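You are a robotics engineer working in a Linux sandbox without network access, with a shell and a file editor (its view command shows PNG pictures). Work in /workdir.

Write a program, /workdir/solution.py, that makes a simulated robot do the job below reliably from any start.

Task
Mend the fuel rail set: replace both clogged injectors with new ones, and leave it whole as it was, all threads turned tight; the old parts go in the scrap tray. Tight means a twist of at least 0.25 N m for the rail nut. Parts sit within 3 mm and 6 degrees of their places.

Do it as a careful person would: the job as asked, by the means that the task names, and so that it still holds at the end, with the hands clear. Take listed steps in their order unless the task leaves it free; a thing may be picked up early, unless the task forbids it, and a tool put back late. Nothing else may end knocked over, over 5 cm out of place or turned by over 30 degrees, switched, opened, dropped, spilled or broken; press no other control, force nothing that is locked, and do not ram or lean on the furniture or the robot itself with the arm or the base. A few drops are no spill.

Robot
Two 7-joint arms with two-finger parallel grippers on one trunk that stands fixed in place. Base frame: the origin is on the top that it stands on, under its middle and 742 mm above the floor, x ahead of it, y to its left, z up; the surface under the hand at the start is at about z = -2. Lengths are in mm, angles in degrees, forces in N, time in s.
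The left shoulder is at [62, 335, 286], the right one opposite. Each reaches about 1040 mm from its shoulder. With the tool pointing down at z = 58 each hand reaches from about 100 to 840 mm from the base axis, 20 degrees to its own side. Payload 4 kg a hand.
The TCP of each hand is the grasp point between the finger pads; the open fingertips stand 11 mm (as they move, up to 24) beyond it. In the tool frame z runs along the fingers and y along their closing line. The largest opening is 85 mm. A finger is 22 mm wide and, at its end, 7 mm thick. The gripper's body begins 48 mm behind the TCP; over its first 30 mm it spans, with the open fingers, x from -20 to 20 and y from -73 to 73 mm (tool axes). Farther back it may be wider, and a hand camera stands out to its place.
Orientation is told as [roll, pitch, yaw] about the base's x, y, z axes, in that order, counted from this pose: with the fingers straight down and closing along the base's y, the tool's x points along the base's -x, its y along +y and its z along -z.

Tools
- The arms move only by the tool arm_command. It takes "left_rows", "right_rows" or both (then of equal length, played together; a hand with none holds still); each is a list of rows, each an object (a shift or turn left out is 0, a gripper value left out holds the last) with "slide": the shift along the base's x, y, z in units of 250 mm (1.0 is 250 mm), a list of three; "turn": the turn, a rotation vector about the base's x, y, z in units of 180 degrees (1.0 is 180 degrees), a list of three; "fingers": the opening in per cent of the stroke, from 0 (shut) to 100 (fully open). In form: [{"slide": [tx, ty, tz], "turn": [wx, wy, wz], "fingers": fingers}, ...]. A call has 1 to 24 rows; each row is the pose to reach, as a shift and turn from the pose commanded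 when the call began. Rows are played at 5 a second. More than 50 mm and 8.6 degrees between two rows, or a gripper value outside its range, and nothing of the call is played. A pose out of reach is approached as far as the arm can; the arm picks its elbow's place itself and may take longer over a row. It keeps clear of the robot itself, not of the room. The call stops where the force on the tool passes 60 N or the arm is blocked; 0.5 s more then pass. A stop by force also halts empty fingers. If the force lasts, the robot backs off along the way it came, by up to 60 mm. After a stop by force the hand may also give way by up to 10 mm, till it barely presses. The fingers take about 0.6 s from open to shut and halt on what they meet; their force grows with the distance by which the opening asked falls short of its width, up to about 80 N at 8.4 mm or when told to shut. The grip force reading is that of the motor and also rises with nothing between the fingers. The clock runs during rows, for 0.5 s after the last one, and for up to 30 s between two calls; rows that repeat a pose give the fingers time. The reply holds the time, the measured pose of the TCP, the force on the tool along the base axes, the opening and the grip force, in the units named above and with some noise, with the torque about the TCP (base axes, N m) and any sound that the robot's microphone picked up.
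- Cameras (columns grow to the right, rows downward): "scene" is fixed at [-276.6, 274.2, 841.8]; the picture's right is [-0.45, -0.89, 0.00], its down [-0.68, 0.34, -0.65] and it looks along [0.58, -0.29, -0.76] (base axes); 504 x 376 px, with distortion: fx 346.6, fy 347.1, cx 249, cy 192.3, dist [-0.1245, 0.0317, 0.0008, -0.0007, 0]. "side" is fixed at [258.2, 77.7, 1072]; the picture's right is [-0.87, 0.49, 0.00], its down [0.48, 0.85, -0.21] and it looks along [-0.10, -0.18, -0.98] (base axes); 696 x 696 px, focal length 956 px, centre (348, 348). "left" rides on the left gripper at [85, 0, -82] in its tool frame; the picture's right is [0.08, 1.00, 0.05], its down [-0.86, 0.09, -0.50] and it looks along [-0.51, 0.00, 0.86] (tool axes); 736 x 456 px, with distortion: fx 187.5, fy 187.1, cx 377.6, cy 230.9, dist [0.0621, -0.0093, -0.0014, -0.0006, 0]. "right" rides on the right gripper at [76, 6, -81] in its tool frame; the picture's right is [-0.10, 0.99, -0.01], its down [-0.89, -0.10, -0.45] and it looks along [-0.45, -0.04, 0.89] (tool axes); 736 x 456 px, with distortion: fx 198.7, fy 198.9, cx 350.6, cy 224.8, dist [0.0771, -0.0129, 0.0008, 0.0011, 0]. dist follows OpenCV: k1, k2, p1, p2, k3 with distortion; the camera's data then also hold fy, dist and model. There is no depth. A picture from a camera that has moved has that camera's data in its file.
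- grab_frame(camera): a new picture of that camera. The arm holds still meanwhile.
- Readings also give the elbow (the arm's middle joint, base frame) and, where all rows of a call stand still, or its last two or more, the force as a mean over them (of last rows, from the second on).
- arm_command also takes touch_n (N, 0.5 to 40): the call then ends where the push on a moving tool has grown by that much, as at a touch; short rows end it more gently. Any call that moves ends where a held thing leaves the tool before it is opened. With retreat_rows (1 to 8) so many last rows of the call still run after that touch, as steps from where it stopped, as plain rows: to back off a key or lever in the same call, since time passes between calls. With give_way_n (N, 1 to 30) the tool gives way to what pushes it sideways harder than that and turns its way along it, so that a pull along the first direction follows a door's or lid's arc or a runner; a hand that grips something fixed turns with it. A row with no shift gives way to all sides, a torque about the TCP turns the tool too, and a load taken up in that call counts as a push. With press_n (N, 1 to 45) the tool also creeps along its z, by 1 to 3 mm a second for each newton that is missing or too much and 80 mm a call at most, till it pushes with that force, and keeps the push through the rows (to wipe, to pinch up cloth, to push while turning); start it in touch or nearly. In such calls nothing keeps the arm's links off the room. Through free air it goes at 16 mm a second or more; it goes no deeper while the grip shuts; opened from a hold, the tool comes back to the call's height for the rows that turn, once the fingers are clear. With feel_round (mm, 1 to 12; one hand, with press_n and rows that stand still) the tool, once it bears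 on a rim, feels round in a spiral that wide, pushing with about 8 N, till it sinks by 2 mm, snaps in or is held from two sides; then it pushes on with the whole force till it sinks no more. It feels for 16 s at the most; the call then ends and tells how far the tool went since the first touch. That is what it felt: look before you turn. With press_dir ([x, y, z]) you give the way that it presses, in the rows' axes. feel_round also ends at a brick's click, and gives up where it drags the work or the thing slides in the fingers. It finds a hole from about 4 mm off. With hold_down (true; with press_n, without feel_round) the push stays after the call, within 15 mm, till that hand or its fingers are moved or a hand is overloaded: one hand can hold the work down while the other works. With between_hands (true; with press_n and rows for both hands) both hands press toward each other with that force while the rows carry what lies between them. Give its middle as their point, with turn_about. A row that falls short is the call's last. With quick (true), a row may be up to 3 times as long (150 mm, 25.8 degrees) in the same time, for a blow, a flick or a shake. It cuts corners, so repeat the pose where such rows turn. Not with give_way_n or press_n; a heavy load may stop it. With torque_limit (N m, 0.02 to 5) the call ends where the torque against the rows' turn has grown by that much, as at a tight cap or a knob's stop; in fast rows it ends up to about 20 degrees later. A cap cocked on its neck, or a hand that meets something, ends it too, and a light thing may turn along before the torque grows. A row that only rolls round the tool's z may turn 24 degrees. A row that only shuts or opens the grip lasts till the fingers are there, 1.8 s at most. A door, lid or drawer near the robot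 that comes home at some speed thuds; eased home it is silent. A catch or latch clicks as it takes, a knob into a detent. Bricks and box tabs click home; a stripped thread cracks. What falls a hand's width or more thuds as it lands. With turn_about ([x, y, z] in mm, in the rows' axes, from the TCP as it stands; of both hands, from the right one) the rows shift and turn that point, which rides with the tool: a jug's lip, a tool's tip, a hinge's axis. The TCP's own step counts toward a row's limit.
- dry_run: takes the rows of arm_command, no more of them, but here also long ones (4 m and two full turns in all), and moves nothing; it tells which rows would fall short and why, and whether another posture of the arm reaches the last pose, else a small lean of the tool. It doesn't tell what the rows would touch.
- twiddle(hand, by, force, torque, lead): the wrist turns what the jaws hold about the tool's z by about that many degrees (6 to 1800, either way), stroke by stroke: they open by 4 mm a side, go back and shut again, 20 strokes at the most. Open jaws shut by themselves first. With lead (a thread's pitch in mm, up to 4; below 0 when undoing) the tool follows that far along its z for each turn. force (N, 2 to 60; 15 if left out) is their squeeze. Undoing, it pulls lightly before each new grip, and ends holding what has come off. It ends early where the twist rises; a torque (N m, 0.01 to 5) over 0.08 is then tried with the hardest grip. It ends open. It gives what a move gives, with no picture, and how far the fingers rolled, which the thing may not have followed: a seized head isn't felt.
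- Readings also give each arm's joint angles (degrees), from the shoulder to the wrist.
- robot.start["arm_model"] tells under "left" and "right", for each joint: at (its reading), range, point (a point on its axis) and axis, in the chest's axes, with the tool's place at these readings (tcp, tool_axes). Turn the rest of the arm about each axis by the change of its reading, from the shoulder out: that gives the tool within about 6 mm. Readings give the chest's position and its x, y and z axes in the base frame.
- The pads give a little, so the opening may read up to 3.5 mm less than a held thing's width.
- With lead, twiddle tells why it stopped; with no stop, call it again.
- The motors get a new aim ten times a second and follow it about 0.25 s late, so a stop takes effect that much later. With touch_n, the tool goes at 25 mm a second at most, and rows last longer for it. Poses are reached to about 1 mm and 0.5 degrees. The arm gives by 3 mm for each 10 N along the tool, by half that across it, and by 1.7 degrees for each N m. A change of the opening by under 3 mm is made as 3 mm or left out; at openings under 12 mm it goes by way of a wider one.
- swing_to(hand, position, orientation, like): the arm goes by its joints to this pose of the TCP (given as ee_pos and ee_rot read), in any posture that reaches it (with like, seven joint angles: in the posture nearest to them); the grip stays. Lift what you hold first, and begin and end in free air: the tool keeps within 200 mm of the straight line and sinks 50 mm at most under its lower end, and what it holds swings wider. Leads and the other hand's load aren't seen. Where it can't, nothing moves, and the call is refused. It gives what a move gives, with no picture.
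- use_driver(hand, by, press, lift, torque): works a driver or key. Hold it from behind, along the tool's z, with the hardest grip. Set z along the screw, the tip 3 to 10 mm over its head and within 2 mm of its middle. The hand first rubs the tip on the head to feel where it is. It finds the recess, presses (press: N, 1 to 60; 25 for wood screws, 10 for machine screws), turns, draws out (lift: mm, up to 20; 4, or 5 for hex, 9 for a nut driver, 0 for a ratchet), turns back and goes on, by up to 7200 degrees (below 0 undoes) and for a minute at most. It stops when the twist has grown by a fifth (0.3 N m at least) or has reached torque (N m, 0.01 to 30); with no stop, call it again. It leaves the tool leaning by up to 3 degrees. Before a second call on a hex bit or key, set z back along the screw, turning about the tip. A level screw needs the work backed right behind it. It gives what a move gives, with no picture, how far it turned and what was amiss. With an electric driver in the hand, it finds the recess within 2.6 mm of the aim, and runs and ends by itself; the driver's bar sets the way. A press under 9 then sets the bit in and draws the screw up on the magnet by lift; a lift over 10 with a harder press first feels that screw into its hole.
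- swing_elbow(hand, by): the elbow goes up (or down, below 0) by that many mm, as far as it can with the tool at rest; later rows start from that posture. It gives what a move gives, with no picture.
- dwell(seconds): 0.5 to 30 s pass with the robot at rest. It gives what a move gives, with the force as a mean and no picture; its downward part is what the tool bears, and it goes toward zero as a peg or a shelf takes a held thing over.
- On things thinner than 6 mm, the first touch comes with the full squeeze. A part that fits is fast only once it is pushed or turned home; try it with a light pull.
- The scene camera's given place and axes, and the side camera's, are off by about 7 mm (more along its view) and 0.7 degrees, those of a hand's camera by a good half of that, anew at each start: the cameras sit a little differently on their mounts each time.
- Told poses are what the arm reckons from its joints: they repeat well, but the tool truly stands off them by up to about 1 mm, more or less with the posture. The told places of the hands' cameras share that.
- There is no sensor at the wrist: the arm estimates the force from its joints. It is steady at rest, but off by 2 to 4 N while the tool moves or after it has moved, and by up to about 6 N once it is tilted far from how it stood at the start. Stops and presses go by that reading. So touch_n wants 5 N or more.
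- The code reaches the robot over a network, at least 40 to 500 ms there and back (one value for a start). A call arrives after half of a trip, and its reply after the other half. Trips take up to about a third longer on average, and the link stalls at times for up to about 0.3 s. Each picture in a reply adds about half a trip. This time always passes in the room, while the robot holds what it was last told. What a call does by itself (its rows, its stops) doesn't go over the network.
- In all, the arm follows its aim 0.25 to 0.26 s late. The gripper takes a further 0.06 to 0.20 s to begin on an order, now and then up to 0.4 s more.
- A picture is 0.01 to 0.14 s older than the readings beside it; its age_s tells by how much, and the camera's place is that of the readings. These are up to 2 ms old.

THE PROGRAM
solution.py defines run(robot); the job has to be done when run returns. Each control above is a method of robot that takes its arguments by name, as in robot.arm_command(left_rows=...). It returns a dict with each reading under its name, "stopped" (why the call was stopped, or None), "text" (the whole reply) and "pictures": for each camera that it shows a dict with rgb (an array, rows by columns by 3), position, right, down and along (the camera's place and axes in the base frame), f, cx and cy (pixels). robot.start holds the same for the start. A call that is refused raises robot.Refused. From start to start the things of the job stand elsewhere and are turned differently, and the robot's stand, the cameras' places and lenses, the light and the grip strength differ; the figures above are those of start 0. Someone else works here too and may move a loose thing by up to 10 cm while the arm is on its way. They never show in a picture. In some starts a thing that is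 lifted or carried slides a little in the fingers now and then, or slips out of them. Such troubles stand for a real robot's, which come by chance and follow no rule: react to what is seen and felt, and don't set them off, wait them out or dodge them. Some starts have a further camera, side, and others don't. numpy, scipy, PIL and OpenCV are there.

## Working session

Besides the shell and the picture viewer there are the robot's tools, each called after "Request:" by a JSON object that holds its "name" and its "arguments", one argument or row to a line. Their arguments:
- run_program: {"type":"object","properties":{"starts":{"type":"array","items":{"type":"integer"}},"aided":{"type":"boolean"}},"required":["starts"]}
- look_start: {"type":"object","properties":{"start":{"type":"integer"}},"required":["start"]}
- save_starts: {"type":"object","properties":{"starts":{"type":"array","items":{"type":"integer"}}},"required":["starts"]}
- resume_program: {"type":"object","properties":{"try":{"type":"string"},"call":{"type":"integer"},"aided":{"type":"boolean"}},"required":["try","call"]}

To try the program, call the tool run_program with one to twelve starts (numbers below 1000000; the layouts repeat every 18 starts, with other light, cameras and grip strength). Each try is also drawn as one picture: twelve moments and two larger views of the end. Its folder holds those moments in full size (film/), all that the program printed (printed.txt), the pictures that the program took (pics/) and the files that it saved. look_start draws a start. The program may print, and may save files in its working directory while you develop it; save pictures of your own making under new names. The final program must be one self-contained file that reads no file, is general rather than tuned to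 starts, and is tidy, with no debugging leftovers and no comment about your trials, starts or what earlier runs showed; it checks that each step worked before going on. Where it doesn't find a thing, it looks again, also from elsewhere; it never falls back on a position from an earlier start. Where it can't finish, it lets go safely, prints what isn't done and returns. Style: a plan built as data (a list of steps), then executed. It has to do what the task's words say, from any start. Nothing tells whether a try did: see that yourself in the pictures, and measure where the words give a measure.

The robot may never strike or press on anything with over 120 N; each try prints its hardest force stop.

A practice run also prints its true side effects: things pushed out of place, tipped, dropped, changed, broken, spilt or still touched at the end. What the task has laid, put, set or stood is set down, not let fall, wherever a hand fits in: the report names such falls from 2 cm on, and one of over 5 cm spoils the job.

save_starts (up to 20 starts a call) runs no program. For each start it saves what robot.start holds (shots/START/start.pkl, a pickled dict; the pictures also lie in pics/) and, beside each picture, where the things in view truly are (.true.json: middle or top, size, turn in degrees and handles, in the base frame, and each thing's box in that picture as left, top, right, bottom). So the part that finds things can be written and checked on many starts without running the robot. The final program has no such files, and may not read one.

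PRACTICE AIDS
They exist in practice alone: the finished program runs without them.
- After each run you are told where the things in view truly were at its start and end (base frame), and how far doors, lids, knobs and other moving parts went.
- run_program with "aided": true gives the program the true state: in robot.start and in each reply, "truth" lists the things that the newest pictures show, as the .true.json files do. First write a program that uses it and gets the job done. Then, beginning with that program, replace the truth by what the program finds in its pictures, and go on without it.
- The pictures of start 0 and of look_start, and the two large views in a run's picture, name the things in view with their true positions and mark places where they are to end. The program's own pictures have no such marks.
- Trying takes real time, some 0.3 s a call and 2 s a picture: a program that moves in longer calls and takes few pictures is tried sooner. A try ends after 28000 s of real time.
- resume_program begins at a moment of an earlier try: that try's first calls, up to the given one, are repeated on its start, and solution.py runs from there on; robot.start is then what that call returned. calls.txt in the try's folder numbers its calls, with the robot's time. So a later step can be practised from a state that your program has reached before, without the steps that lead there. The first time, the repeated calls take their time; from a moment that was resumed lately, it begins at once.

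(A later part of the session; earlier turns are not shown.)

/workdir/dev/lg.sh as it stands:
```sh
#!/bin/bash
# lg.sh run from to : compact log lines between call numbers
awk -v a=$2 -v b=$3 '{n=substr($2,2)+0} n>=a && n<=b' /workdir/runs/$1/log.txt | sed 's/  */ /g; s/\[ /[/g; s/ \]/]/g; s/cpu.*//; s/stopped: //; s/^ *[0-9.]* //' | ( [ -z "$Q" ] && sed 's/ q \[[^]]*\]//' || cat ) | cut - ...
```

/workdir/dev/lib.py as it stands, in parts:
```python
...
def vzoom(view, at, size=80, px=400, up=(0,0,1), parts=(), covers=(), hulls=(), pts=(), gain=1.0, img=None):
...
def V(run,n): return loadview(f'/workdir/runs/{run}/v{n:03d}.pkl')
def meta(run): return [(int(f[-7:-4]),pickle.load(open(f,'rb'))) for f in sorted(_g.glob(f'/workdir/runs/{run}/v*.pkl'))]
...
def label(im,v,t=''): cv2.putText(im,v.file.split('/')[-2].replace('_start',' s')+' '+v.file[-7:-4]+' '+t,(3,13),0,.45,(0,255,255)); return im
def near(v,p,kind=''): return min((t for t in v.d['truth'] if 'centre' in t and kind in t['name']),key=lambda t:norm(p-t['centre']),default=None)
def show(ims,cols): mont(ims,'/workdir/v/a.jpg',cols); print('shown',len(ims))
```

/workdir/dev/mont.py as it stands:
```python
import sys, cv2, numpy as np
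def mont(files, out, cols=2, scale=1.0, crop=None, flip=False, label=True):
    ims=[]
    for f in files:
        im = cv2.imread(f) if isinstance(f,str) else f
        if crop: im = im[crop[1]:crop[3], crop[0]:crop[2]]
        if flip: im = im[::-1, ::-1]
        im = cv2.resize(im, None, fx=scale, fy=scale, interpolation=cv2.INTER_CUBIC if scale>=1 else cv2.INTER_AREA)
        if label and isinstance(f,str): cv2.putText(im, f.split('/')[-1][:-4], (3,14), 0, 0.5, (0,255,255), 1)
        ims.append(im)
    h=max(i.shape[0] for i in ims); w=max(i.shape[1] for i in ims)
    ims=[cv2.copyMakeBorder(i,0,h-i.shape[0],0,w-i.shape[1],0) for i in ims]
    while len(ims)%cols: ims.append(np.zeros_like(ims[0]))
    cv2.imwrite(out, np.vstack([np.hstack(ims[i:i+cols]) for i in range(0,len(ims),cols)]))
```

```bash
cd /workdir/dev; grep -n "PRINT" ../runs/021_start{36,37,39,45,47}/log.txt | grep -v "finds no\|mended" | sed 's/.*start//; s/.log.txt:[0-9]*: *//; s/PRINT Trouble in the step//' | cut -c1-120; W=150 ./lg.sh 021_start47 96 135 | grep -v "view" | sed 's/ in row.*//'
```

```text
36606.5 #289  'fit the first new injector': the injector slipped out of the left hand.
37703.4 #346  'fit the second new injector': the injector is no longer where it was.
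371252.4 #619  'screw the second rail nut on tight': the nut does not get tight.
371322.3 #730 PRINT Not done: screw the second rail nut on tight.
39740.0 #396  'screw the first rail nut on tight': the nut is no longer where it was.
45790.0 #372  'fit the first new injector': the injector does not go into its place.
45912.3 #448  'fit the first new injector': the injector does not go into its place.
451401.1 #703  'screw the first rail nut on tight': the nut does not get tight.
47212.4 #97  'take off the first rail nut': the nut did not come down on the table.
47219.5 #103  'take off the first rail nut': the nut did not come down on the table.
47222.9 #106  'take off the first rail nut': the nut slipped out of the left hand.
47520.7 #277  'scrap the second clogged injector': the injector slipped out of the right hand.
47607.2 #320  'fit the first new injector': the injector slipped out of the right hand.
47707.9 #376  'fit the first new injector': the injector slipped out of the right hand.
47976.7 #538  'put the rail back': the rail slipped out of the right hand.
471050.3 #582  'put the rail back': there is no pose with room enough.
471068.2 #595  'put the rail back': there is no pose with room enough.
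471086.3 #608  'put the rail back': there is no pose with room enough.
471104.5 #621  'put the rail back': there is no pose with room enough.
471138.1 #637 PRINT Not done: put the rail back; screw the first rail nut on tight; screw the second rail nut on tight.
#96 L shift<feel<park [470.2 275.8 32.] [-0.1 0.1 -93.3] g 15.6 F [0 2 4] stopped
#97 L shift<feel<park [469.9 275.9 32.1] [-0.1 0.1 -93.3] g 15.6 F [0 1 0] stopped
#97 PRINT Trouble in the step 'take off the first rail nut': the nut did not come down on the table.
#98 L shift<draw_back<carry_out [469.8 275.1 62.3] [0. 0.1 -93.3] g 15.6 F [0 0 -1]
#98 STEP take off the first rail nut
#100 L follow<travel<travel [494.7 274.6 35.9] [-0.1 0.1 -93.3] g 15.6 F [0 -1 -2]
#101 SEE nut fit_in_hand [494.7 274.6 15.2] yaw 86.7 tilt 0.1 | err [3.7 7.6 8.2] yaw 45.0 tilt 52 grip [0. 0. 28.7] chg [0. 0. 1.7] [-0. -0. 0.] 
#102 L shift<feel<park [495. 274.7 32.2] [-0.1 0.1 -93.3] g 15.6 F [0 -2 -1] stopped
#103 L shift<feel<park [495.1 274.7 32.3] [-0.1 0.1 -93.3] g 15.6 F [0 -1 0] stopped
#103 PRINT Trouble in the step 'take off the first rail nut': the nut did not come down on the table.
#104 L shift<draw_back<carry_out [494.8 274.8 62.2] [-0.1 0.1 -93.3] g 15.6 F [-1 -2 0]
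#104 STEP take off the first rail nut
#106 L follow<travel<travel [495.1 300.7 41.] [-0.1 0.1 -93.2] g 0.0 F [0 0 1] stopped
#106 PRINT Trouble in the step 'take off the first rail nut': the nut slipped out of the left hand.
#107 L set_gap<draw_back<carry_out [495.1 300.6 40.9] [-0.1 0.1 -93.3] g 6.0 F [-1 0 1]
#108 L shift<draw_back<carry_out [495.1 300.7 71.2] [-0.1 0.1 -93.3] g 6.0 F [-1 1 -1]
#108 STEP take off the first rail nut
#110 L follow<travel<travel [494.7 300.9 209.4] [0.1 -0.3 -89.9] g 6.0 F [-2 -2 1]
#111 L set_gap<travel<travel [494.7 300.9 209.1] [0. -0.2 -89.9] g 85.2 F [-2 -2 0]
#114 L follow<travel<travel [495.4 300.5 210.] [-0.2 0.1 108.7] g 85.2 F [-3 -1 1]
#115 L follow<travel<travel [495.7 300.9 210.1] [0. 0.1 60.] g 85.2 F [-1 0 1]
#116 SEE nut find match 0.91 [512.3 304.1 1.2] yaw -0.0 tilt 0.0 | err [0.3 0.1 2.2] yaw 97.0 tilt 0 
#118 L follow<travel<travel [512.2 303.8 75.7] [0. 0.1 60.] g 85.2 F [-2 0 0]
#121 L follow<travel<travel [512.1 303.5 256.] [0.1 0.2 -167.1] g 85.2 F [-3 -1 1]
#122 L follow<travel<travel [511.9 304.2 76.1] [0. -0.1 -90.1] g 85.2 F [-1 0 2]
#123 SEE nut find match 0.87 [512.3 303.6 -0.2] yaw 0.0 tilt 0.0 | err [0.3 -0.4 0.8] yaw 97.0 tilt 0 
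#124 L set_gap<travel<travel [512.1 304.1 76.3] [0.1 -0.1 -90.1] g 38.4 F [-1 -1 2]
#126 L follow<travel<travel [512.7 303.4 58.9] [-0.3 0. -179.8] g 38.4 F [-2 -2 1]
#127 SEE nut fit match 0.89 [512.5 303.4 -0.6] yaw 0.0 tilt 0.0 | err [0.5 -0.6 0.4] yaw 97.0 tilt 0 
#127 SEE nut fit match 1.00 [511.8 303.1 -1.9] yaw 0.0 tilt 0.0 | err [-0.2 -0.9 -0.9] yaw 97.0 tilt 0 
#128 L follow<move<settle [511.3 303.5 38.7] [0.2 0.2 179.8] g 38.4 F [-2 0 1]
#129 L follow<move<settle [512.7 303.7 38.5] [0.1 -0.2 -179.9] g 38.4 F [-2 0 0]
#130 L shift<feel<close_on [513.2 303.8 18.7] [0.1 -0.1 -179.9] g 38.4 F [-2 1 1]
#131 L set_gap<close_on<pick_up [513.2 303.8 18.7] [0.1 -0.1 -179.9] g 26.0 F [-2 0 1]
#132 SEE nut fit_in_hand [512.2 303.8 -0.6] yaw 0.1 tilt 0.1 | err [0.2 -0.2 0.4] yaw 97.0 tilt 0 grip [-0.9 0. 27.3] chg [-0. 0. 0.4] [-0. 0. -0.] 
#133 L shift<lift<pick_up [512.5 303.9 49.2] [0.1 -0.1 -179.9] g 26.0 F [-1 -1 0]
#135 L follow<travel<travel [496.6 299.5 36.1] [0.1 -0.1 -179.8] g 26.0 F [-2 0 0]
```

```bash
cd /workdir/dev; W=170 ./lg.sh 021_start47 530 596 | grep -v "view\|set_gap<tr\|settle" | sed 's/ in row.*//; s/follow<travel<travel/go/'
```

```text
#530 R go [420. -475.6 65.8] [0.2 0.4 -164.] g 35.2 F [-1 0 -1]
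#531 SEE rail fit match 0.76 [420.8 -475.6 15.] yaw -163.8 tilt 0.0 | err [-0.2 0.4 -1.] yaw -164.0 tilt 0 
#531 SEE rail fit match 0.82 [417.5 -476.5 12.4] yaw -163.9 tilt 0.0 | err [-3.5 -0.5 -3.6] yaw -164.0 tilt 0 
#533 R shift<feel<close_on [420.6 -474.7 25.9] [0.2 0.4 -164.5] g 35.2 F [0 0 0]
#534 R set_gap<close_on<pick_up [420.8 -474.5 26.] [0.2 0.5 -164.5] g 23.1 F [-1 1 -1]
#535 SEE rail fit_in_hand [420.4 -474.7 15.5] yaw -164.5 tilt 0.5 | err [0.4 0.3 -0.5] yaw -164.0 tilt 0 grip [-0.6 -0. 34.8] chg [-0. 0. 1.5] [0. -0. -0.] 
#536 R shift<lift<pick_up [420.4 -474.8 56.1] [0.2 0.5 -164.5] g 23.1 F [-1 1 -6]
#538 R go [438.3 -402.9 256.3] [0.7 0.2 -153.5] g 0.0 F [-1 0 -1] heard: thud stopped
#538 PRINT Trouble in the step 'put the rail back': the rail slipped out of the right hand.
#539 R set_gap<draw_back<carry_out [438.2 -402.5 255.8] [0.5 0.3 -153.4] g 6.0 F [0 0 -1]
#540 R shift<draw_back<carry_out [437.7 -402.9 286.3] [0.5 0.3 -153.4] g 6.0 F [-2 0 -1]
#540 STEP put the rail back
#542 R go [437.9 -402.8 213.7] [0.1 0. -150.2] g 6.0 F [0 1 0]
#546 R go [438.3 -403.5 213.8] [0.2 -0.3 60.3] g 85.2 F [-1 0 -1]
#547 R go [438.3 -403.5 213.7] [0.2 -0.3 60.4] g 85.2 F [-1 0 -1]
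#548 SEE rail find match 0.72 [436.8 -573.5 -4.6] yaw -177.4 tilt 90.0 | err [2.8 -3.5 -7.6] yaw -178.0 tilt 90 
#550 R go [436.6 -572.4 70.8] [0.2 0.2 59.9] g 85.2 F [-1 1 -2]
#553 R go [436.8 -572.7 70.5] [-0.4 0.1 150.] g 85.2 F [0 1 -1]
#554 SEE rail find match 0.74 [434.8 -570.1 3.8] yaw -177.0 tilt 90.0 | err [0.8 -0.1 0.8] yaw -178.0 tilt 90 
#557 R go [510.8 -564.5 60.2] [0. -0.1 -177.3] g 30.8 F [-1 0 0]
#558 SEE rail fit match 0.75 [434.8 -570.6 4.2] yaw -177.1 tilt 90.0 | err [0.8 -0.6 1.2] yaw -178.0 tilt 90 
#558 SEE rail fit match 0.80 [434.6 -570.6 2.1] yaw -177.2 tilt 90.0 | err [0.6 -0.6 -0.9] yaw -178.0 tilt 90 
#560 R shift<feel<close_on [511.5 -565.6 20.5] [0. -0.1 -176.8] g 30.8 F [-1 0 -1]
#561 R set_gap<close_on<pick_up [511.5 -565.5 20.4] [0. -0.1 -176.9] g 23.7 F [-1 1 -1]
#562 R shift<lift<pick_up [510.9 -565.5 50.7] [0.2 0.1 -176.9] g 23.7 F [-2 1 -6]
#564 R go [252.1 -66.3 280.9] [58.5 -32.8 64.9] g 23.7 F [0 -1 -6]
#565 R go [126.9 8.7 352.3] [84.8 14. 49.4] g 23.7 F [-2 -2 -5]
#568 L go [165.4 85.4 371.] [5. -13.9 -130.6] g 46.4 F [0 0 1]
#569 L raise_elbow<travel<travel [165.7 85.4 370.8] [5.1 -13.8 -130.6] g 46.4 F [0 -1 -1] left hand out of reach, approached as far as the arm can: row 1
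#570 L raise_elbow<travel<travel [165.6 85.4 370.9] [5.1 -13.8 -130.6] g 46.4 F [0 -1 0] left hand out of reach, approached as far as the arm can: row 1
#571 L raise_elbow<travel<travel [165.6 85.4 370.8] [5.1 -13.8 -130.6] g 46.4 F [0 -1 -1] left hand out of reach, approached as far as the arm can: row 1
#572 L follow<move<travel [169.5 96.1 414.3] [5.1 -13.8 -130.5] g 46.4 F [-1 -1 0]
#573 L raise_elbow<travel<travel [169.6 96. 414.4] [5.1 -13.8 -130.6] g 46.4 F [-2 -1 0] left hand out of reach, approached as far as the arm can: row 1
#574 L raise_elbow<travel<travel [169.5 96.1 414.4] [5.1 -13.8 -130.6] g 46.4 F [-2 -1 0] left hand out of reach, approached as far as the arm can: row 1
#575 L raise_elbow<travel<travel [169.5 96.1 414.4] [5.1 -13.8 -130.6] g 46.4 F [-2 -1 0] left hand out of reach, approached as far as the arm can: row 1
#577 L go [369.6 540. 379.7] [0.3 -0.2 -120.2] g 46.4 F [-1 1 -1]
#578 L unwind<travel<hand_over [369.9 540.3 379.9] [-0.2 0.1 -120.] g 46.4 F [-1 1 0]
#580 L go [165.3 85.4 371.4] [5.5 -14.3 -130.6] g 46.4 F [0 1 0]
#582 SEE rail fit match 0.34 [162.1 76.1 334.6] yaw 49.8 tilt 15.4 | err [0.1 -0.9 1.6] yaw 49.0 tilt 15 
#582 SEE rail fit match 0.34 [162.1 76.1 334.6] yaw 49.8 tilt 15.4 | err [0.1 -0.9 1.6] yaw 49.0 tilt 15 
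#582 PRINT Trouble in the step 'put the rail back': there is no pose with room enough.
#583 L set_gap<draw_back<carry_out [165.6 85.4 371.] [5.6 -14.3 -130.6] g 52.4 F [0 0 0]
#584 L shift<draw_back<carry_out [168.5 92.4 399.5] [5.6 -14.3 -130.6] g 52.4 F [0 0 -1]
#585 R shift<draw_back<carry_out [126.6 8.4 382.2] [84.7 13.9 49.3] g 23.1 F [-2 -1 -6]
#585 STEP put the rail back
#586 L follow<move<travel [171.3 99.8 428.8] [5.6 -14.3 -130.6] g 52.4 F [-2 -1 0]
#588 L go [369.4 539.7 379.5] [-0.2 0.2 -120.1] g 52.4 F [1 -1 0]
#590 R go [126.2 8.7 352.2] [84.7 14. 49.3] g 23.1 F [-2 -1 -4]
#593 L go [165.2 86. 370.8] [5.4 -14.3 -130.7] g 46.4 F [0 -1 1]
#595 SEE rail fit match 0.33 [161.8 76.2 334.6] yaw 49.8 tilt 15.3 | err [-0.2 -0.8 1.6] yaw 49.0 tilt 15 
#595 SEE rail fit match 0.33 [161.8 76.2 334.5] yaw 49.8 tilt 15.3 | err [-0.2 -0.8 1.5] yaw 49.0 tilt 15 
#595 PRINT Trouble in the step 'put the rail back': there is no pose with room enough.
#596 L set_gap<draw_back<carry_out [165.5 86. 371.] [5.4 -14.3 -130.7] g 52.4 F [0 -1 1]
```

```bash
cd /workdir/dev; W=190 ./lg.sh 021_start45 283 470 | grep "SEE\|feel<lower\|PRINT\|press" | sed 's/ in row.*//; s/follow<travel<travel/go/; s/injector fit_in_hand/IH/; s/shift<feel<lower_home//' | awk 'NR<20 || NR%5==0 || /PRINT|press|seat/'
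```

```text
#288 SEE injector fit match 0.70 [290.6 -25.9 293.7] yaw 23.1 tilt 74.6 | err [-0.4 2.1 0.7] yaw 23.0 tilt 74 
#288 SEE injector fit match 0.71 [293.4 -26.8 289.6] yaw 15.9 tilt 77.5 | err [2.4 1.2 -3.4] yaw 23.0 tilt 74 
#292 SEE IH [291.4 -27.7 296.8] yaw 15.9 tilt 92.2 | err [1.4 0.3 3.8] yaw 23.0 tilt 74 grip [-15. 0. 72.9] chg [-14.9 0. -4.3] [-1.3 -15.3 10.] 
#296 SEE IH [293.8 -27. 288.7] yaw 16.3 tilt 75.4 | err [5.8 1. -3.3] yaw 23.0 tilt 74 grip [2.1 0. 77.] chg [2.2 0. -0.2] [-0. 2.1 -2.] 
#296 SEE IH [292.3 -24.4 289.] yaw 14.7 tilt 77.8 | err [4.3 3.6 -3.] yaw 23.0 tilt 74 grip [-0.4 0. 79.5] chg [-2.5 0. 2.5] [0.1 -2.5 7.1] 
#303 SEE IH [246.9 214.9 96.2] yaw -109.9 tilt 15.9 | err [0.9 -3.1 2.2] yaw -103.0 tilt 8 grip [-13.3 0. 72.3] chg [-15.4 0. -4.6] [-1.5 -15.7 15.2] 
#305 R  [247.5 212.5 123.3] [-0.4 11.1 1.] g 12.8 F [-1 -2 2] stopped
#306 R  [247.9 212.7 123.3] [-0.4 11.1 1.] g 12.8 F [0 -3 2] stopped
#308 SEE IH [238.9 213.3 82.1] yaw -102.2 tilt 2.8 | err [-0.1 -2.7 3.1] yaw -97.0 tilt 15 grip [-8.2 0. 72.] chg [-10.3 0. -5.] [-0.8 -10.4 15.3] 
#311 R  [243.4 213.3 123.5] [-0.2 6. 1.] g 12.8 F [-1 -3 1] stopped
#312 R  [243.5 213.4 123.5] [-0.2 6. 1.] g 12.8 F [0 -3 0] stopped
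#314 SEE IH [237.1 214.4 81.8] yaw -103.9 tilt 0.4 | err [-0.9 -2.6 3.8] yaw -96.0 tilt 11 grip [-5.5 0. 71.7] chg [-7.6 0. -5.3] [-0.5 -7.7 16.9] 
#317 R  [247.3 213.3 123.8] [-0.5 3.3 2.8] g 12.8 F [1 -2 3] stopped
#318 R  [247.2 213.3 123.8] [-0.5 3.3 2.8] g 12.8 F [1 -3 0] stopped
#320 SEE IH [243.8 214. 81.4] yaw -102.4 tilt 4.5 | err [-0.2 -3. 3.4] yaw -94.0 tilt 9 grip [-7.6 0. 71.6] chg [-9.7 0. -5.4] [-0.9 -9.9 17.3] 
#322 R  [243.9 214.4 123.6] [-0.6 5.4 2.8] g 12.8 F [3 -2 1] stopped
#323 R  [243.9 214.5 123.7] [-0.6 5.4 2.8] g 12.8 F [0 -4 1] stopped
#325 SEE IH [237.6 212.7 73.4] yaw -75.6 tilt 1.3 | err [-1.4 -5.3 -4.6] yaw -94.0 tilt 10 grip [-6.4 0. 80.] chg [-8.5 0. 3.] [0.4 -8.7 -9.5] 
#327 R  [245.3 209.7 123.3] [0.6 3.9 -23.5] g 12.8 F [-1 -2 1] stopped
#328 R  [245.4 209.9 123.3] [0.6 3.9 -23.5] g 12.8 F [2 -2 3] stopped
#338 R  [245.6 211. 123.] [-0.2 7.1 0.8] g 12.8 F [1 -2 0] stopped
#346 SEE IH [236.3 213.4 82.4] yaw -101.8 tilt 1.9 | err [1.3 -2.6 3.4] yaw -97.0 tilt 14 grip [-10.9 0. 71.2] chg [-13. 0. -5.8] [-1.2 -13.2 14.6] 
#355 R  [245.5 217.2 123.5] [-0.2 10.4 0.5] g 12.8 F [1 -3 0] stopped
#365 R  [247.6 216.7 123.6] [0. 7.3 -1.4] g 12.8 F [0 -4 1] stopped
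#372 PRINT Trouble in the step 'fit the first new injector': the injector does not go into its place.
#386 R  [245.9 213.3 123.2] [-0.2 7.7 -0.9] g 12.4 F [-1 -4 1] stopped
#394 SEE IH [242.7 213.5 80.4] yaw -103.3 tilt 1.9 | err [0.7 -1.5 -2.6] yaw -100.0 tilt 13 grip [-9. 0. 77.3] chg [-11.1 0. 0.3] [-0.8 -11.3 13.6] 
#402 R  [249.2 210.9 121.7] [-0.4 7.8 -1.2] g 12.4 F [0 -2 4] stopped
#410 SEE IH [241.8 215.7 81.] yaw -98.4 tilt 1.4 | err [0.8 -1.3 -2.] yaw -101.0 tilt 12 grip [-7.3 0. 77.4] chg [-9.4 0. 0.5] [-0.4 -9.6 7.8] 
#420 R  [242.3 214.1 123.3] [-0.4 4.6 -4.4] g 12.4 F [1 -2 3] stopped
#428 SEE IH [243.4 213.1 82.3] yaw -100.0 tilt 0.6 | err [0.4 -0.9 -1.7] yaw -101.0 tilt 12 grip [-6.9 0. 76.7] chg [-9. 0. -0.2] [-0.4 -9.2 9.1] 
#436 R  [248.4 210.2 116.2] [0.2 4.4 -6.6] g 12.4 F [1 -1 1] stopped
#446 R  [244.9 209.7 123.2] [-0.4 6.5 -4.9] g 12.4 F [2 -2 2] stopped
#448 PRINT Trouble in the step 'fit the first new injector': the injector does not go into its place.
#456 R  [246.2 212.5 122.5] [-0.2 4.3 -4.5] g 12.4 F [1 -2 0] stopped
#465 R  [249.2 212.2 116.5] [-0.3 5.7 -4.8] g 12.4 F [1 -3 3] stopped
```

```bash
cd /workdir/dev; grep "view" ../runs/021_start45/log.txt | awk '{n=substr($2,2)+0} n>=285 && n<=310' | awk '{print $2,$4,$5,$6}' | tr '\n' ';'; python3 - <<'E'
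from lib import *
r='021_start45'; ims=[]
M=[n for n,d in meta(r) if 285<=d['call']<=310]
for n in M[:8]:
    v=V(r,n); T=near(v,v.tool((0,0,40)),'port inj'); ims.append(label(vzoom(v,T['centre'],110,390,up=v.tool.axes[:,2]*-1,gain=1.5),v,v.hand))
show(ims,4)
E
```

```text
#287 32 right look<look_between<hand_over;#288 33 left look<look_between<hand_over;#292 34 right look<take<hand_over;#295 35 right look<look_between<hand_over;#296 36 left look<look_between<hand_over;#303 37 right look<check_grip<lower_home;#308 38 right look<check_grip<lower_home;shown 7
```

View /workdir/v/a.jpg

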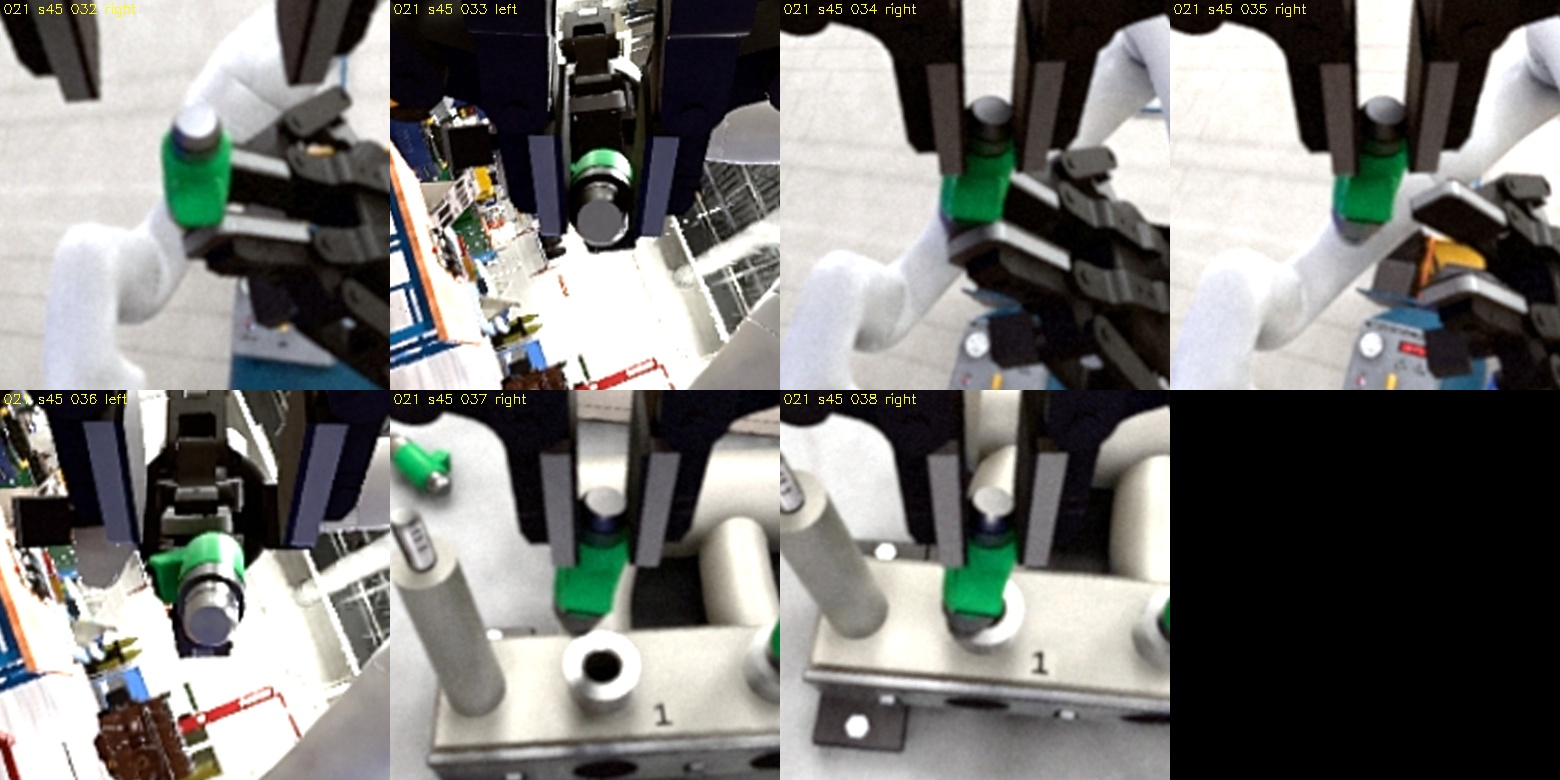

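```bash
cd /workdir/dev; for r in ../runs/021*; do grep "SEE injector\|look_between<hand_over\|check_grip<lower\|SEE seat\|STEP fit" $r/log.txt | awk -v r=${r##*start} '/STEP/{n=0;c=0} /view/{last=$6; if($6~/between/)n++; if($6~/check_grip/)c++} /SEE injector fit match/ && last~/between/{print r,"HO",$0} /fit_in_hand/ && last~/between/{print r,"2V",$0; last=""} /fit_in_hand/ && last~/check_grip/ && c==1{print r,"CG",$0} /SEE seat/{print r,"SE",$0}' | sed 's/  */ /g; s/\[ /[/g; s/ [0-9.]* #[0-9]* SEE [a-z]*\( fit[a-z_]*\)\?//; s/ \[[^]]*\] yaw/ y/; s/cpu.*//; s/grip \[[^]]*\]//; s/tilt /t/g; s/yaw /y/g; s/match /m/'; done | awk '{k=$1 $2; if($2=="HO" && p==k){printf " // %s", $3} else printf "\n%s",$0; p=k}' | cut -c1-125 | head -120
```

```text
36 HO m0.58 y -45.4 t33.1 | err [-0.3 2.4 0.8] y-44.0 t34  // m0.49
36 2V y -44.9 t32.1 | err [-1.3 0.2 -3.9] y-44.0 t34  chg [-0.9 0. 5.2] [0. -0.9 -0.5] 
36 2V y -43.7 t29.7 | err [-1.1 1.5 1.6] y-44.0 t34  chg [-0.8 0. 0.3] [0.1 -3.5 -1.8] 
36 CG y -80.9 t3.4 | err [0.3 1.9 -4.6] y-82.0 t4  chg [-3.7 0. 5.8] [-0.1 -3.7 0.6] 
36 CG y -85.7 t3.2 | err [-0.4 2.5 -3.5] y-78.0 t1  chg [-3.4 0. 3.5] [-0.2 -3.5 5.4] 
36 SE y -72.4 t0.0 | err [-0.3 0.7 -0.1] y-73.0 t0 home y-80.3
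36 CG y -76.7 t2.2 | err [-1.4 1.5 -1.6] y-73.0 t0  chg [-2.5 0. 1.5] [-0.1 -2.5 4.8] 
36 SE y -79.8 t0.0 | err [0.6 0.3 -0.1] y-80.0 t0 home y-80.3
36 HO m0.61 y -43.1 t41.0 | err [1.6 2.9 -0.1] y-46.0 t37  // m0.61
36 2V y -46.0 t40.2 | err [0.7 -0.5 -4.7] y-46.0 t37  chg [-0.7 0. 5.7] [-0. -0.7 3.5] 
36 2V y -45.6 t35.1 | err [-0.3 0.4 0. ] y-46.0 t37  chg [-0.5 0. 1. ] [-0.2 -6.4 2.9] 
36 CG y -80.7 t1.8 | err [0.4 0.9 -1.7] y-81.0 t2  chg [-2.1 0. 1.3] [-0. -2.1 0.2] 
36 SE y -81.3 t0.0 | err [0.2 0.5 -0.1] y-82.0 t0 home y-80.3
37 HO m0.86 y 29.5 t54.7 | err [0.8 1.3 -0.6] y29.0 t55  // m0.50
37 2V y 27.6 t55.2 | err [0.9 2.1 -0.7] y29.0 t55  chg [-0.3 0. 0.6] [-0. -0.3 2.7] 
37 2V y 27.9 t54.9 | err [0.8 2.6 -0.2] y29.0 t55  chg [-0.1 0. 0.9] [-0. -0.1 2.3] 
37 CG y -84.9 t0.1 | err [1.7 0.6 -3.2] y-84.0 t1  chg [-0.1 0. 0. ] [-0. -0.1 1.1] 
37 SE y -82.5 t0.0 | err [0.5 0.1 0.1] y-82.0 t0 home y-83.7
37 HO m0.61 y -59.7 t18.7 | err [2.8 1.4 -1.5] y-59.0 t15  // m0.53
37 2V y -60.4 t22.3 | err [0.9 -0.4 -1.8] y-59.0 t15  chg [4.2 0. 1.1] [0. 4.3 0.3] 
37 2V y -60.1 t14.8 | err [0.8 -0.5 -0.7] y-59.0 t15  chg [-0.8 0. 0.2] [0. -5.4 -0. ] 
37 CG y -82.9 t1.2 | err [0.7 -0.2 -4.2] y-82.0 t2  chg [1.1 0. 3.6] [0. 1.1 -0.5] 
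37 SE y -82.9 t0.0 | err [0.6 0.3 0.1] y-82.0 t0 home y-83.7
38 HO m0.67 y 28.6 t56.5 | err [0. -1.4 -0.4] y28.0 t56  // m0.40
38 2V y 28.4 t55.9 | err [0.4 -1. -0.7] y28.0 t56  chg [1. 0. 0.4] [0. 1. 0.] 
38 2V y 28.4 t55.1 | err [0.3 -0.5 0.3] y28.0 t56  chg [1. 0. 1.] [0. 1.8 0.2] 
38 CG y -103.3 t0.7 | err [-0.4 -0.5 -0.7] y-104.0 t1  chg [0.3 0. 0.6] [0. 0.3 0.1] 
38 SE y -103.6 t0.0 | err [-0.4 -0. 0.5] y-104.0 t0 home y-103.2
38 HO m0.87 y 109.7 t56.0 | err [-0.2 1.2 -0. ] y110.0 t56  // m0.87
38 2V y 110.4 t56.3 | err [-0.1 0.6 0.5] y110.0 t56  chg [-0.1 0. -0.9] [0. -0.1 -0.2] 
38 2V y 108.7 t56.3 | err [-0.4 1.2 -0.1] y110.0 t56  chg [0. 0. 0.1] [0. 0.4 0.7] 
38 CG y -101.7 t0.7 | err [0.2 -0.4 -0.7] y-102.0 t1  chg [0.4 0. -0.1] [-0. 0.4 -1.6] 
38 SE y -102.9 t0.0 | err [0.3 -0.5 0.5] y-103.0 t0 home y-103.2
39 HO m0.83 y 30.4 t74.2 | err [-0.2 -0.5 0.1] y30.0 t75  // m0.83
39 2V y 30.2 t74.9 | err [-1. 1.6 -0.2] y30.0 t75  chg [-0.5 0. 2.1] [0. -0.5 -0.3] 
39 2V y 29.8 t75.2 | err [-0.1 -0.7 -0.3] y30.0 t75  chg [-0.1 0. -0.3] [-0. -0.9 0.9] 
39 CG y -81.8 t0.9 | err [-1.9 0.2 -1.4] y-80.0 t0  chg [0.9 0. 1.4] [-0. 0.9 1.1] 
39 SE y -78.9 t0.0 | err [0.1 0.6 0.3] y-79.0 t0 home y-80.7
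39 HO m0.83 y 175.6 t75.6 | err [0.1 -1.1 -1. ] y177.0 t76  // m0.83
39 2V y 175.6 t77.8 | err [-0.8 -2.9 -0.1] y178.0 t75  chg [-3.1 0. 1.2] [0. -2.8 -1.8] 
39 2V y 175.4 t76.2 | err [-0.2 -1. -0.6] y178.0 t75  chg [-0.7 0. -0. ] [0. -0.4 -1.5] 
39 CG y -78.9 t0.8 | err [0.3 -0.7 -0.8] y-78.0 t1  chg [-0.6 0. -0.9] [0. -0.5 -1.7] 
39 SE y -78.5 t0.0 | err [0. 0.1 0.3] y-79.0 t0 home y-80.7
40 HO m0.81 y -67.4 t15.0 | err [-0.3 -1.6 -1.6] y-69.0 t15  // m0.79
40 2V y -68.3 t13.9 | err [0.2 -1. -0.9] y-69.0 t14  chg [-1.4 0. -0.9] [-0. -1.5 0.7] 
40 2V y -66.9 t15.2 | err [0.3 -1.3 -1.3] y-69.0 t14  chg [-0.6 0. -0.4] [-0. 0.1 -0.8] 
40 CG y -81.3 t0.0 | err [0.7 -0.6 -2.1] y-82.0 t1  chg [-0.1 0. 0.3] [0. -0.1 0.9] 
40 SE y -82.1 t0.0 | err [-0. -0.6 0.2] y-83.0 t0 home y-80.5
40 HO m0.84 y -43.2 t34.5 | err [-0. -1.7 -1.1] y-46.0 t35  // m0.56
40 2V y -44.4 t33.9 | err [-0.1 -1.4 -1.2] y-46.0 t35  chg [-0.8 0. -0.1] [-0. -0.8 0.9] 
40 2V y -44.6 t34.1 | err [0.1 -1.4 -1.2] y-46.0 t35  chg [-0.7 0. -0.1] [-0. -0.6 1.3] 
40 CG y -81.0 t0.3 | err [-0.6 -0.2 -1.1] y-82.0 t1  chg [-0.2 0. -0.3] [-0. -0.2 0.8] 
40 SE y -81.1 t0.0 | err [0.1 -0.4 0.2] y-81.0 t0 home y-80.5
45 HO m0.70 y 23.1 t74.6 | err [-0.4 2.1 0.7] y23.0 t74  // m0.71
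45 2V y 15.9 t92.2 | err [1.4 0.3 3.8] y23.0 t74  chg [-14.9 0. -4.3] [-1.3 -15.3 10. ] 
45 2V y 16.3 t75.4 | err [5.8 1. -3.3] y23.0 t74  chg [2.2 0. -0.2] [-0. 2.1 -2. ] 
45 CG y -109.9 t15.9 | err [0.9 -3.1 2.2] y-103.0 t8  chg [-15.4 0. -4.6] [-1.5 -15.7 15.2] 
45 CG y -101.3 t5.3 | err [1.3 -1.9 -1.8] y-99.0 t10  chg [-11.2 0. 0.3] [-0.7 -11.5 11.8] 
45 CG y -101.8 t0.4 | err [-0.1 -1.5 -1.3] y-103.0 t12  chg [-8.6 0. -0.1] [-0.4 -8.7 9.3] 
45 SE y -102.1 t0.0 | err [0.5 -0.3 -0.4] y-104.0 t0 home y-95.1
45 SE y -98.8 t0.0 | err [0.4 -0.6 -0.4] y-100.0 t0 home y-95.1
45 SE y -95.3 t0.0 | err [0.4 0.1 -0.4] y-97.0 t0 home y-95.1
45 HO m0.72 y 39.8 t53.2 | err [-0.6 1.3 -0.8] y41.0 t54  // m0.57
45 2V y 39.6 t53.2 | err [-0.7 1.3 -1. ] y41.0 t54  chg [0.2 0. 0.2] [0. 0.2 0.2] 
45 2V y 39.6 t54.2 | err [-0.6 1.2 0.2] y41.0 t54  chg [-0.6 0. -0.2] [-0. -1.1 0.2] 
45 CG y -94.8 t0.3 | err [0.2 -0. -0.5] y-95.0 t1  chg [-0.2 0. -0.8] [0. -0.2 -0.1] 
45 SE y -94.3 t0.0 | err [0.3 -0.5 -0.4] y-95.0 t0 home y-95.1
47 HO m0.71 y -64.8 t17.8 | err [0.7 0.1 -0.2] y-67.0 t15  // m0.48
47 2V y -70.0 t14.5 | err [1.2 0.1 -6.4] y-67.0 t15  chg [-4. 0. 5.5] [-0.2 -3.7 5.1] 
47 2V y -66.6 t15.7 | err [0.7 -0.2 -0.9] y-67.0 t15  chg [-0.2 0. 0.6] [-0. -2.1 1.8] 
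47 CG y -93.0 t4.7 | err [2.9 0.6 -3.6] y-90.0 t1  chg [-5.3 0. 2.4] [-0.3 -4.8 3.6] 
47 SE y -85.7 t0.0 | err [0.6 -0.6 0.7] y-87.0 t0 home y-89.5
47 CG y -88.1 t0.4 | err [-0. -0.3 -0.7] y-87.0 t0  chg [-0.4 0. 1.4] [-0. -0.4 2.3] 
47 SE y -86.9 t0.0 | err [0.6 -0.5 0.7] y-88.0 t0 home y-89.5
47 HO m0.64 y -42.2 t35.6 | err [2.4 -0.9 -2.4] y-43.0 t33  // m0.65
47 2V y -43.6 t34.6 | err [2.9 -1.3 -5.4] y-43.0 t34  chg [-3.2 0. 2. ] [-0. -3. 1.4] 
47 2V y -41.6 t35.7 | err [1. -1.5 -2.1] y-43.0 t35  chg [0.2 0. -0.7] [0. -1.3 -0.2] 
47 CG y -90.3 t3.7 | err [2.1 -0.8 -3.8] y-91.0 t1  chg [-4.3 0. 1.3] [-0. -4. 0.8] 
47 SE y -89.4 t0.0 | err [0.5 0. 0.7] y-90.0 t0 home y-89.5
49 CG y -87.1 t1.4 | err [-2. -0. -0.1] y-91.0 t1  chg [-1.3 0. 2.3] [0.1 -1.3 -5.3] 
49 SE y -90.0 t0.0 | err [-0.9 0.1 1.8] y-91.0 t0 home y-92.8
49 SE y -91.3 t0.0 | err [-0.9 0.2 1.8] y-92.0 t0 home y-92.8
49 HO m0.81 y 105.2 t55.8 | err [-0.9 1. -0.2] y111.0 t56  // m0.82
49 2V y 111.2 t57.8 | err [-1.5 1.6 -0.1] y111.0 t56  chg [-2.5 0. -0.3] [0.1 -2.5 -3.9] 
49 2V y 105.5 t55.6 | err [-1. 1.3 0.1] y111.0 t56  chg [-0.9 0. -0.5] [-0. 0.5 -0.7] 
49 CG y -92.7 t1.0 | err [1.3 -0.4 -2.4] y-90.0 t1  chg [-0.8 0. 1.2] [-0. -0.8 -0.3] 
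49 SE y -89.8 t0.0 | err [-0.7 0.3 1.8] y-89.0 t0 home y-92.8
49 CG y -84.7 t3.3 | err [-0.9 -1.6 -0.5] y-89.0 t0  chg [-3.3 0. 2.4] [0.2 -3.3 -5.4] 
49 SE y -95.1 t0.0 | err [-0.7 0.8 1.8] y-95.0 t0 home y-92.8
50 HO m0.71 y -69.2 t14.0 | err [0.1 -1. 0.8] y-69.0 t15  // m0.53
50 2V y -69.4 t14.0 | err [0.3 -0.4 -1.6] y-69.0 t15  chg [-0.6 0. 2.4] [-0. -0.6 0.3] 
50 2V y -69.1 t14.3 | err [-0.4 -0. 0.8] y-69.0 t15  chg [-1. 0. -0.2] [0. -3. -0.] 
50 CG y -55.4 t2.5 | err [0.3 -0.7 -1.5] y-55.0 t1  chg [-2.9 0. 0.5] [-0. -2.7 0.2] 
50 SE y -54.5 t0.0 | err [-0.1 -0.5 0.5] y-56.0 t0 home y-55.1
50 HO m0.71 y -68.6 t12.6 | err [0.4 -0.4 0.8] y-68.0 t14  // m0.63
50 2V y -65.7 t12.5 | err [0.2 0. -2.4] y-68.0 t14  chg [0.7 0. 3.3] [-0. 0.7 -2.8] 
50 2V y -66.2 t12.7 | err [-0.8 0.8 0.1] y-68.0 t14  chg [-1.1 0. -0.3] [0.1 -3.6 -2.4] 
50 CG y -56.0 t1.9 | err [-0.7 -0.1 -0.4] y-57.0 t2  chg [-1.9 0. 0.5] [-0.1 -1.8 0.8] 
50 SE y -55.5 t0.0 | err [-0.7 -0.3 0.5] y-56.0 t0 home y-55.1
53 HO m0.88 y 101.8 t76.1 | err [0.1 1.4 -0.1] y119.0 t77  // m0.88
53 2V y 116.1 t77.1 | err [-0.5 1.7 -0.7] y119.0 t77  chg [-1.5 0. 0.3] [0. -1.5 -3.1] 
53 2V y 107.8 t76.5 | err [0.3 0.8 -0.8] y119.0 t77  chg [-0.6 0. -0.7] [0. -0.6 -1.2] 
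53 CG y -81.6 t1.5 | err [0.7 0.5 -1.5] y-81.0 t0  chg [-1.4 0. 1.2] [0.1 -1.4 -2.6] 
53 SE y -83.0 t0.0 | err [0. 0.7 -0.7] y-83.0 t0 home y-83.8
53 HO m0.88 y -156.1 t74.3 | err [-0.5 -0.1 -0. ] y-160.0 t75  // m0.87
53 2V y -159.9 t73.9 | err [-0.5 0.6 0.1] y-159.0 t75  chg [1.1 0. -0.6] [0. 1.1 2.3] 
53 2V y -159.3 t74.2 | err [0.2 -0.4 0.3] y-160.0 t75  chg [0.8 0. 0.2] [0. 0.9 1.8] 
53 CG y -83.4 t0.2 | err [0.4 0.3 -0.9] y-84.0 t0  chg [-0.3 0. -0.2] [-0. -0.3 -0.6] 
53 SE y -84.3 t0.0 | err [0.7 0.3 -0.7] y-84.0 t0 home y-83.8
```

```bash
cd /workdir/dev; W=150 ./lg.sh 021_start37 335 360 | grep "SEE\|PRINT"; W=150 ./lg.sh 021_start39 385 410 | grep "SEE\|PRINT"; for r in ../runs/021*; do echo -n "${r##*start}: "; grep "view.*check_grip<lower\|let_go" $r/log.txt | awk '/check_grip/{c++} /let_go/{if(c)printf "%d ",c; c=0}'; echo -n " tray: "; awk '/STEP scrap/{s=1} /STEP fit/{s=0} s&&/SEE injector find/' $r/log.txt | sed 's/.*match \([0-9.]*\).*err \(\[[^]]*\]\).*/\1 \2/; s/  */ /g' | tr '\n' ' '; echo; done
```

```text
#338 SEE injector find match 0.87 [293.1 260.2 -4.1] yaw 99.4 tilt 89.6 | err [-0.9 0.2 -3.1] yaw 99.0 tilt 90 
#346 SEE injector fit match 0.53 [293.1 260.5 -4.2] yaw 95.0 tilt 90.2 | err [-13.9 -91.5 -3.2] yaw 71.0 tilt 90 
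#346 SEE injector fit match 0.01 [294.2 261.5 -5.2] yaw 96.9 tilt 89.5 | err [-12.8 -90.5 -4.2] yaw 71.0 tilt 90 
#346 PRINT Trouble in the step 'fit the second new injector': the injector is no longer where it was.
#357 SEE injector find match 0.84 [306.6 353.6 -4.] yaw 60.5 tilt 91.5 | err [-0.4 1.6 -3.] yaw 71.0 tilt 90 
#392 SEE nut find match 0.57 [422.3 522.1 -4.1] yaw 0.0 tilt 0.0 | err [53.3 -1.9 -7.1] yaw -156.0 tilt 0 
#396 SEE nut fit match 0.34 [421.6 523.3 -1.4] yaw 0.0 tilt 0.0 | err [52.6 -0.7 -4.4] yaw -156.0 tilt 0 
#396 SEE nut fit match 0.08 [419.4 524.7 0.4] yaw 0.0 tilt 0.0 | err [50.4 0.7 -2.6] yaw -156.0 tilt 0 
#396 PRINT Trouble in the step 'screw the first rail nut on tight': the nut is no longer where it was.
#407 SEE nut find match 0.83 [369.5 524.9 3.6] yaw -0.0 tilt 0.0 | err [0.5 0.9 0.6] yaw -156.0 tilt 0 
36: 2 1 1 1 1 1  tray: 0.70 [ 1.9 1.1 10.9] 0.76 [ 2.8 0.2 11.8] 
37: 1 1 1 1 1  tray: 0.74 [3.1 0.9 9.8] 0.74 [-1.4 -7.4 17.5] 
38: 1 1 1 1  tray: 0.79 [ 2.4 -1.6 7.7] 0.79 [1. 0.9 6.6] 
39: 1 1 1 1 1  tray: 0.74 [ 4.7 -1.8 12.8] 0.64 [-2. 1.4 2.4] 
40: 1 1 1 1 1  tray: 0.75 [ 1.6 -0.3 10.1] 0.80 [-0.1 1.2 4.9] 
43:  tray: 
45: 33 1 1 1 1 1 1  tray: 0.75 [ 0.9 -0.1 10.9] 0.77 [-0.8 -1. 0.3] 
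46:  tray: 
47: 1 1 1  tray: 0.74 [ 1.9 -0.4 7.4] 0.69 [-0.5 -1. -1.5] 0.63 [-4.4 -1.7 -5.3] 
49: 3 1 1 1 1 1 1  tray: 0.70 [ 1.6 4.8 10.4] 0.74 [-1.1 -0.3 7.2] 
50: 1 1 1 1 1  tray: 0.78 [0.4 1.5 7.1] 0.78 [-0.6 -2.2 7.9] 
53: 1 1 1 1 1  tray: 0.67 [-11.6 -6.3 32.1] 0.76 [ 2.5 0.5 11.5] 
```

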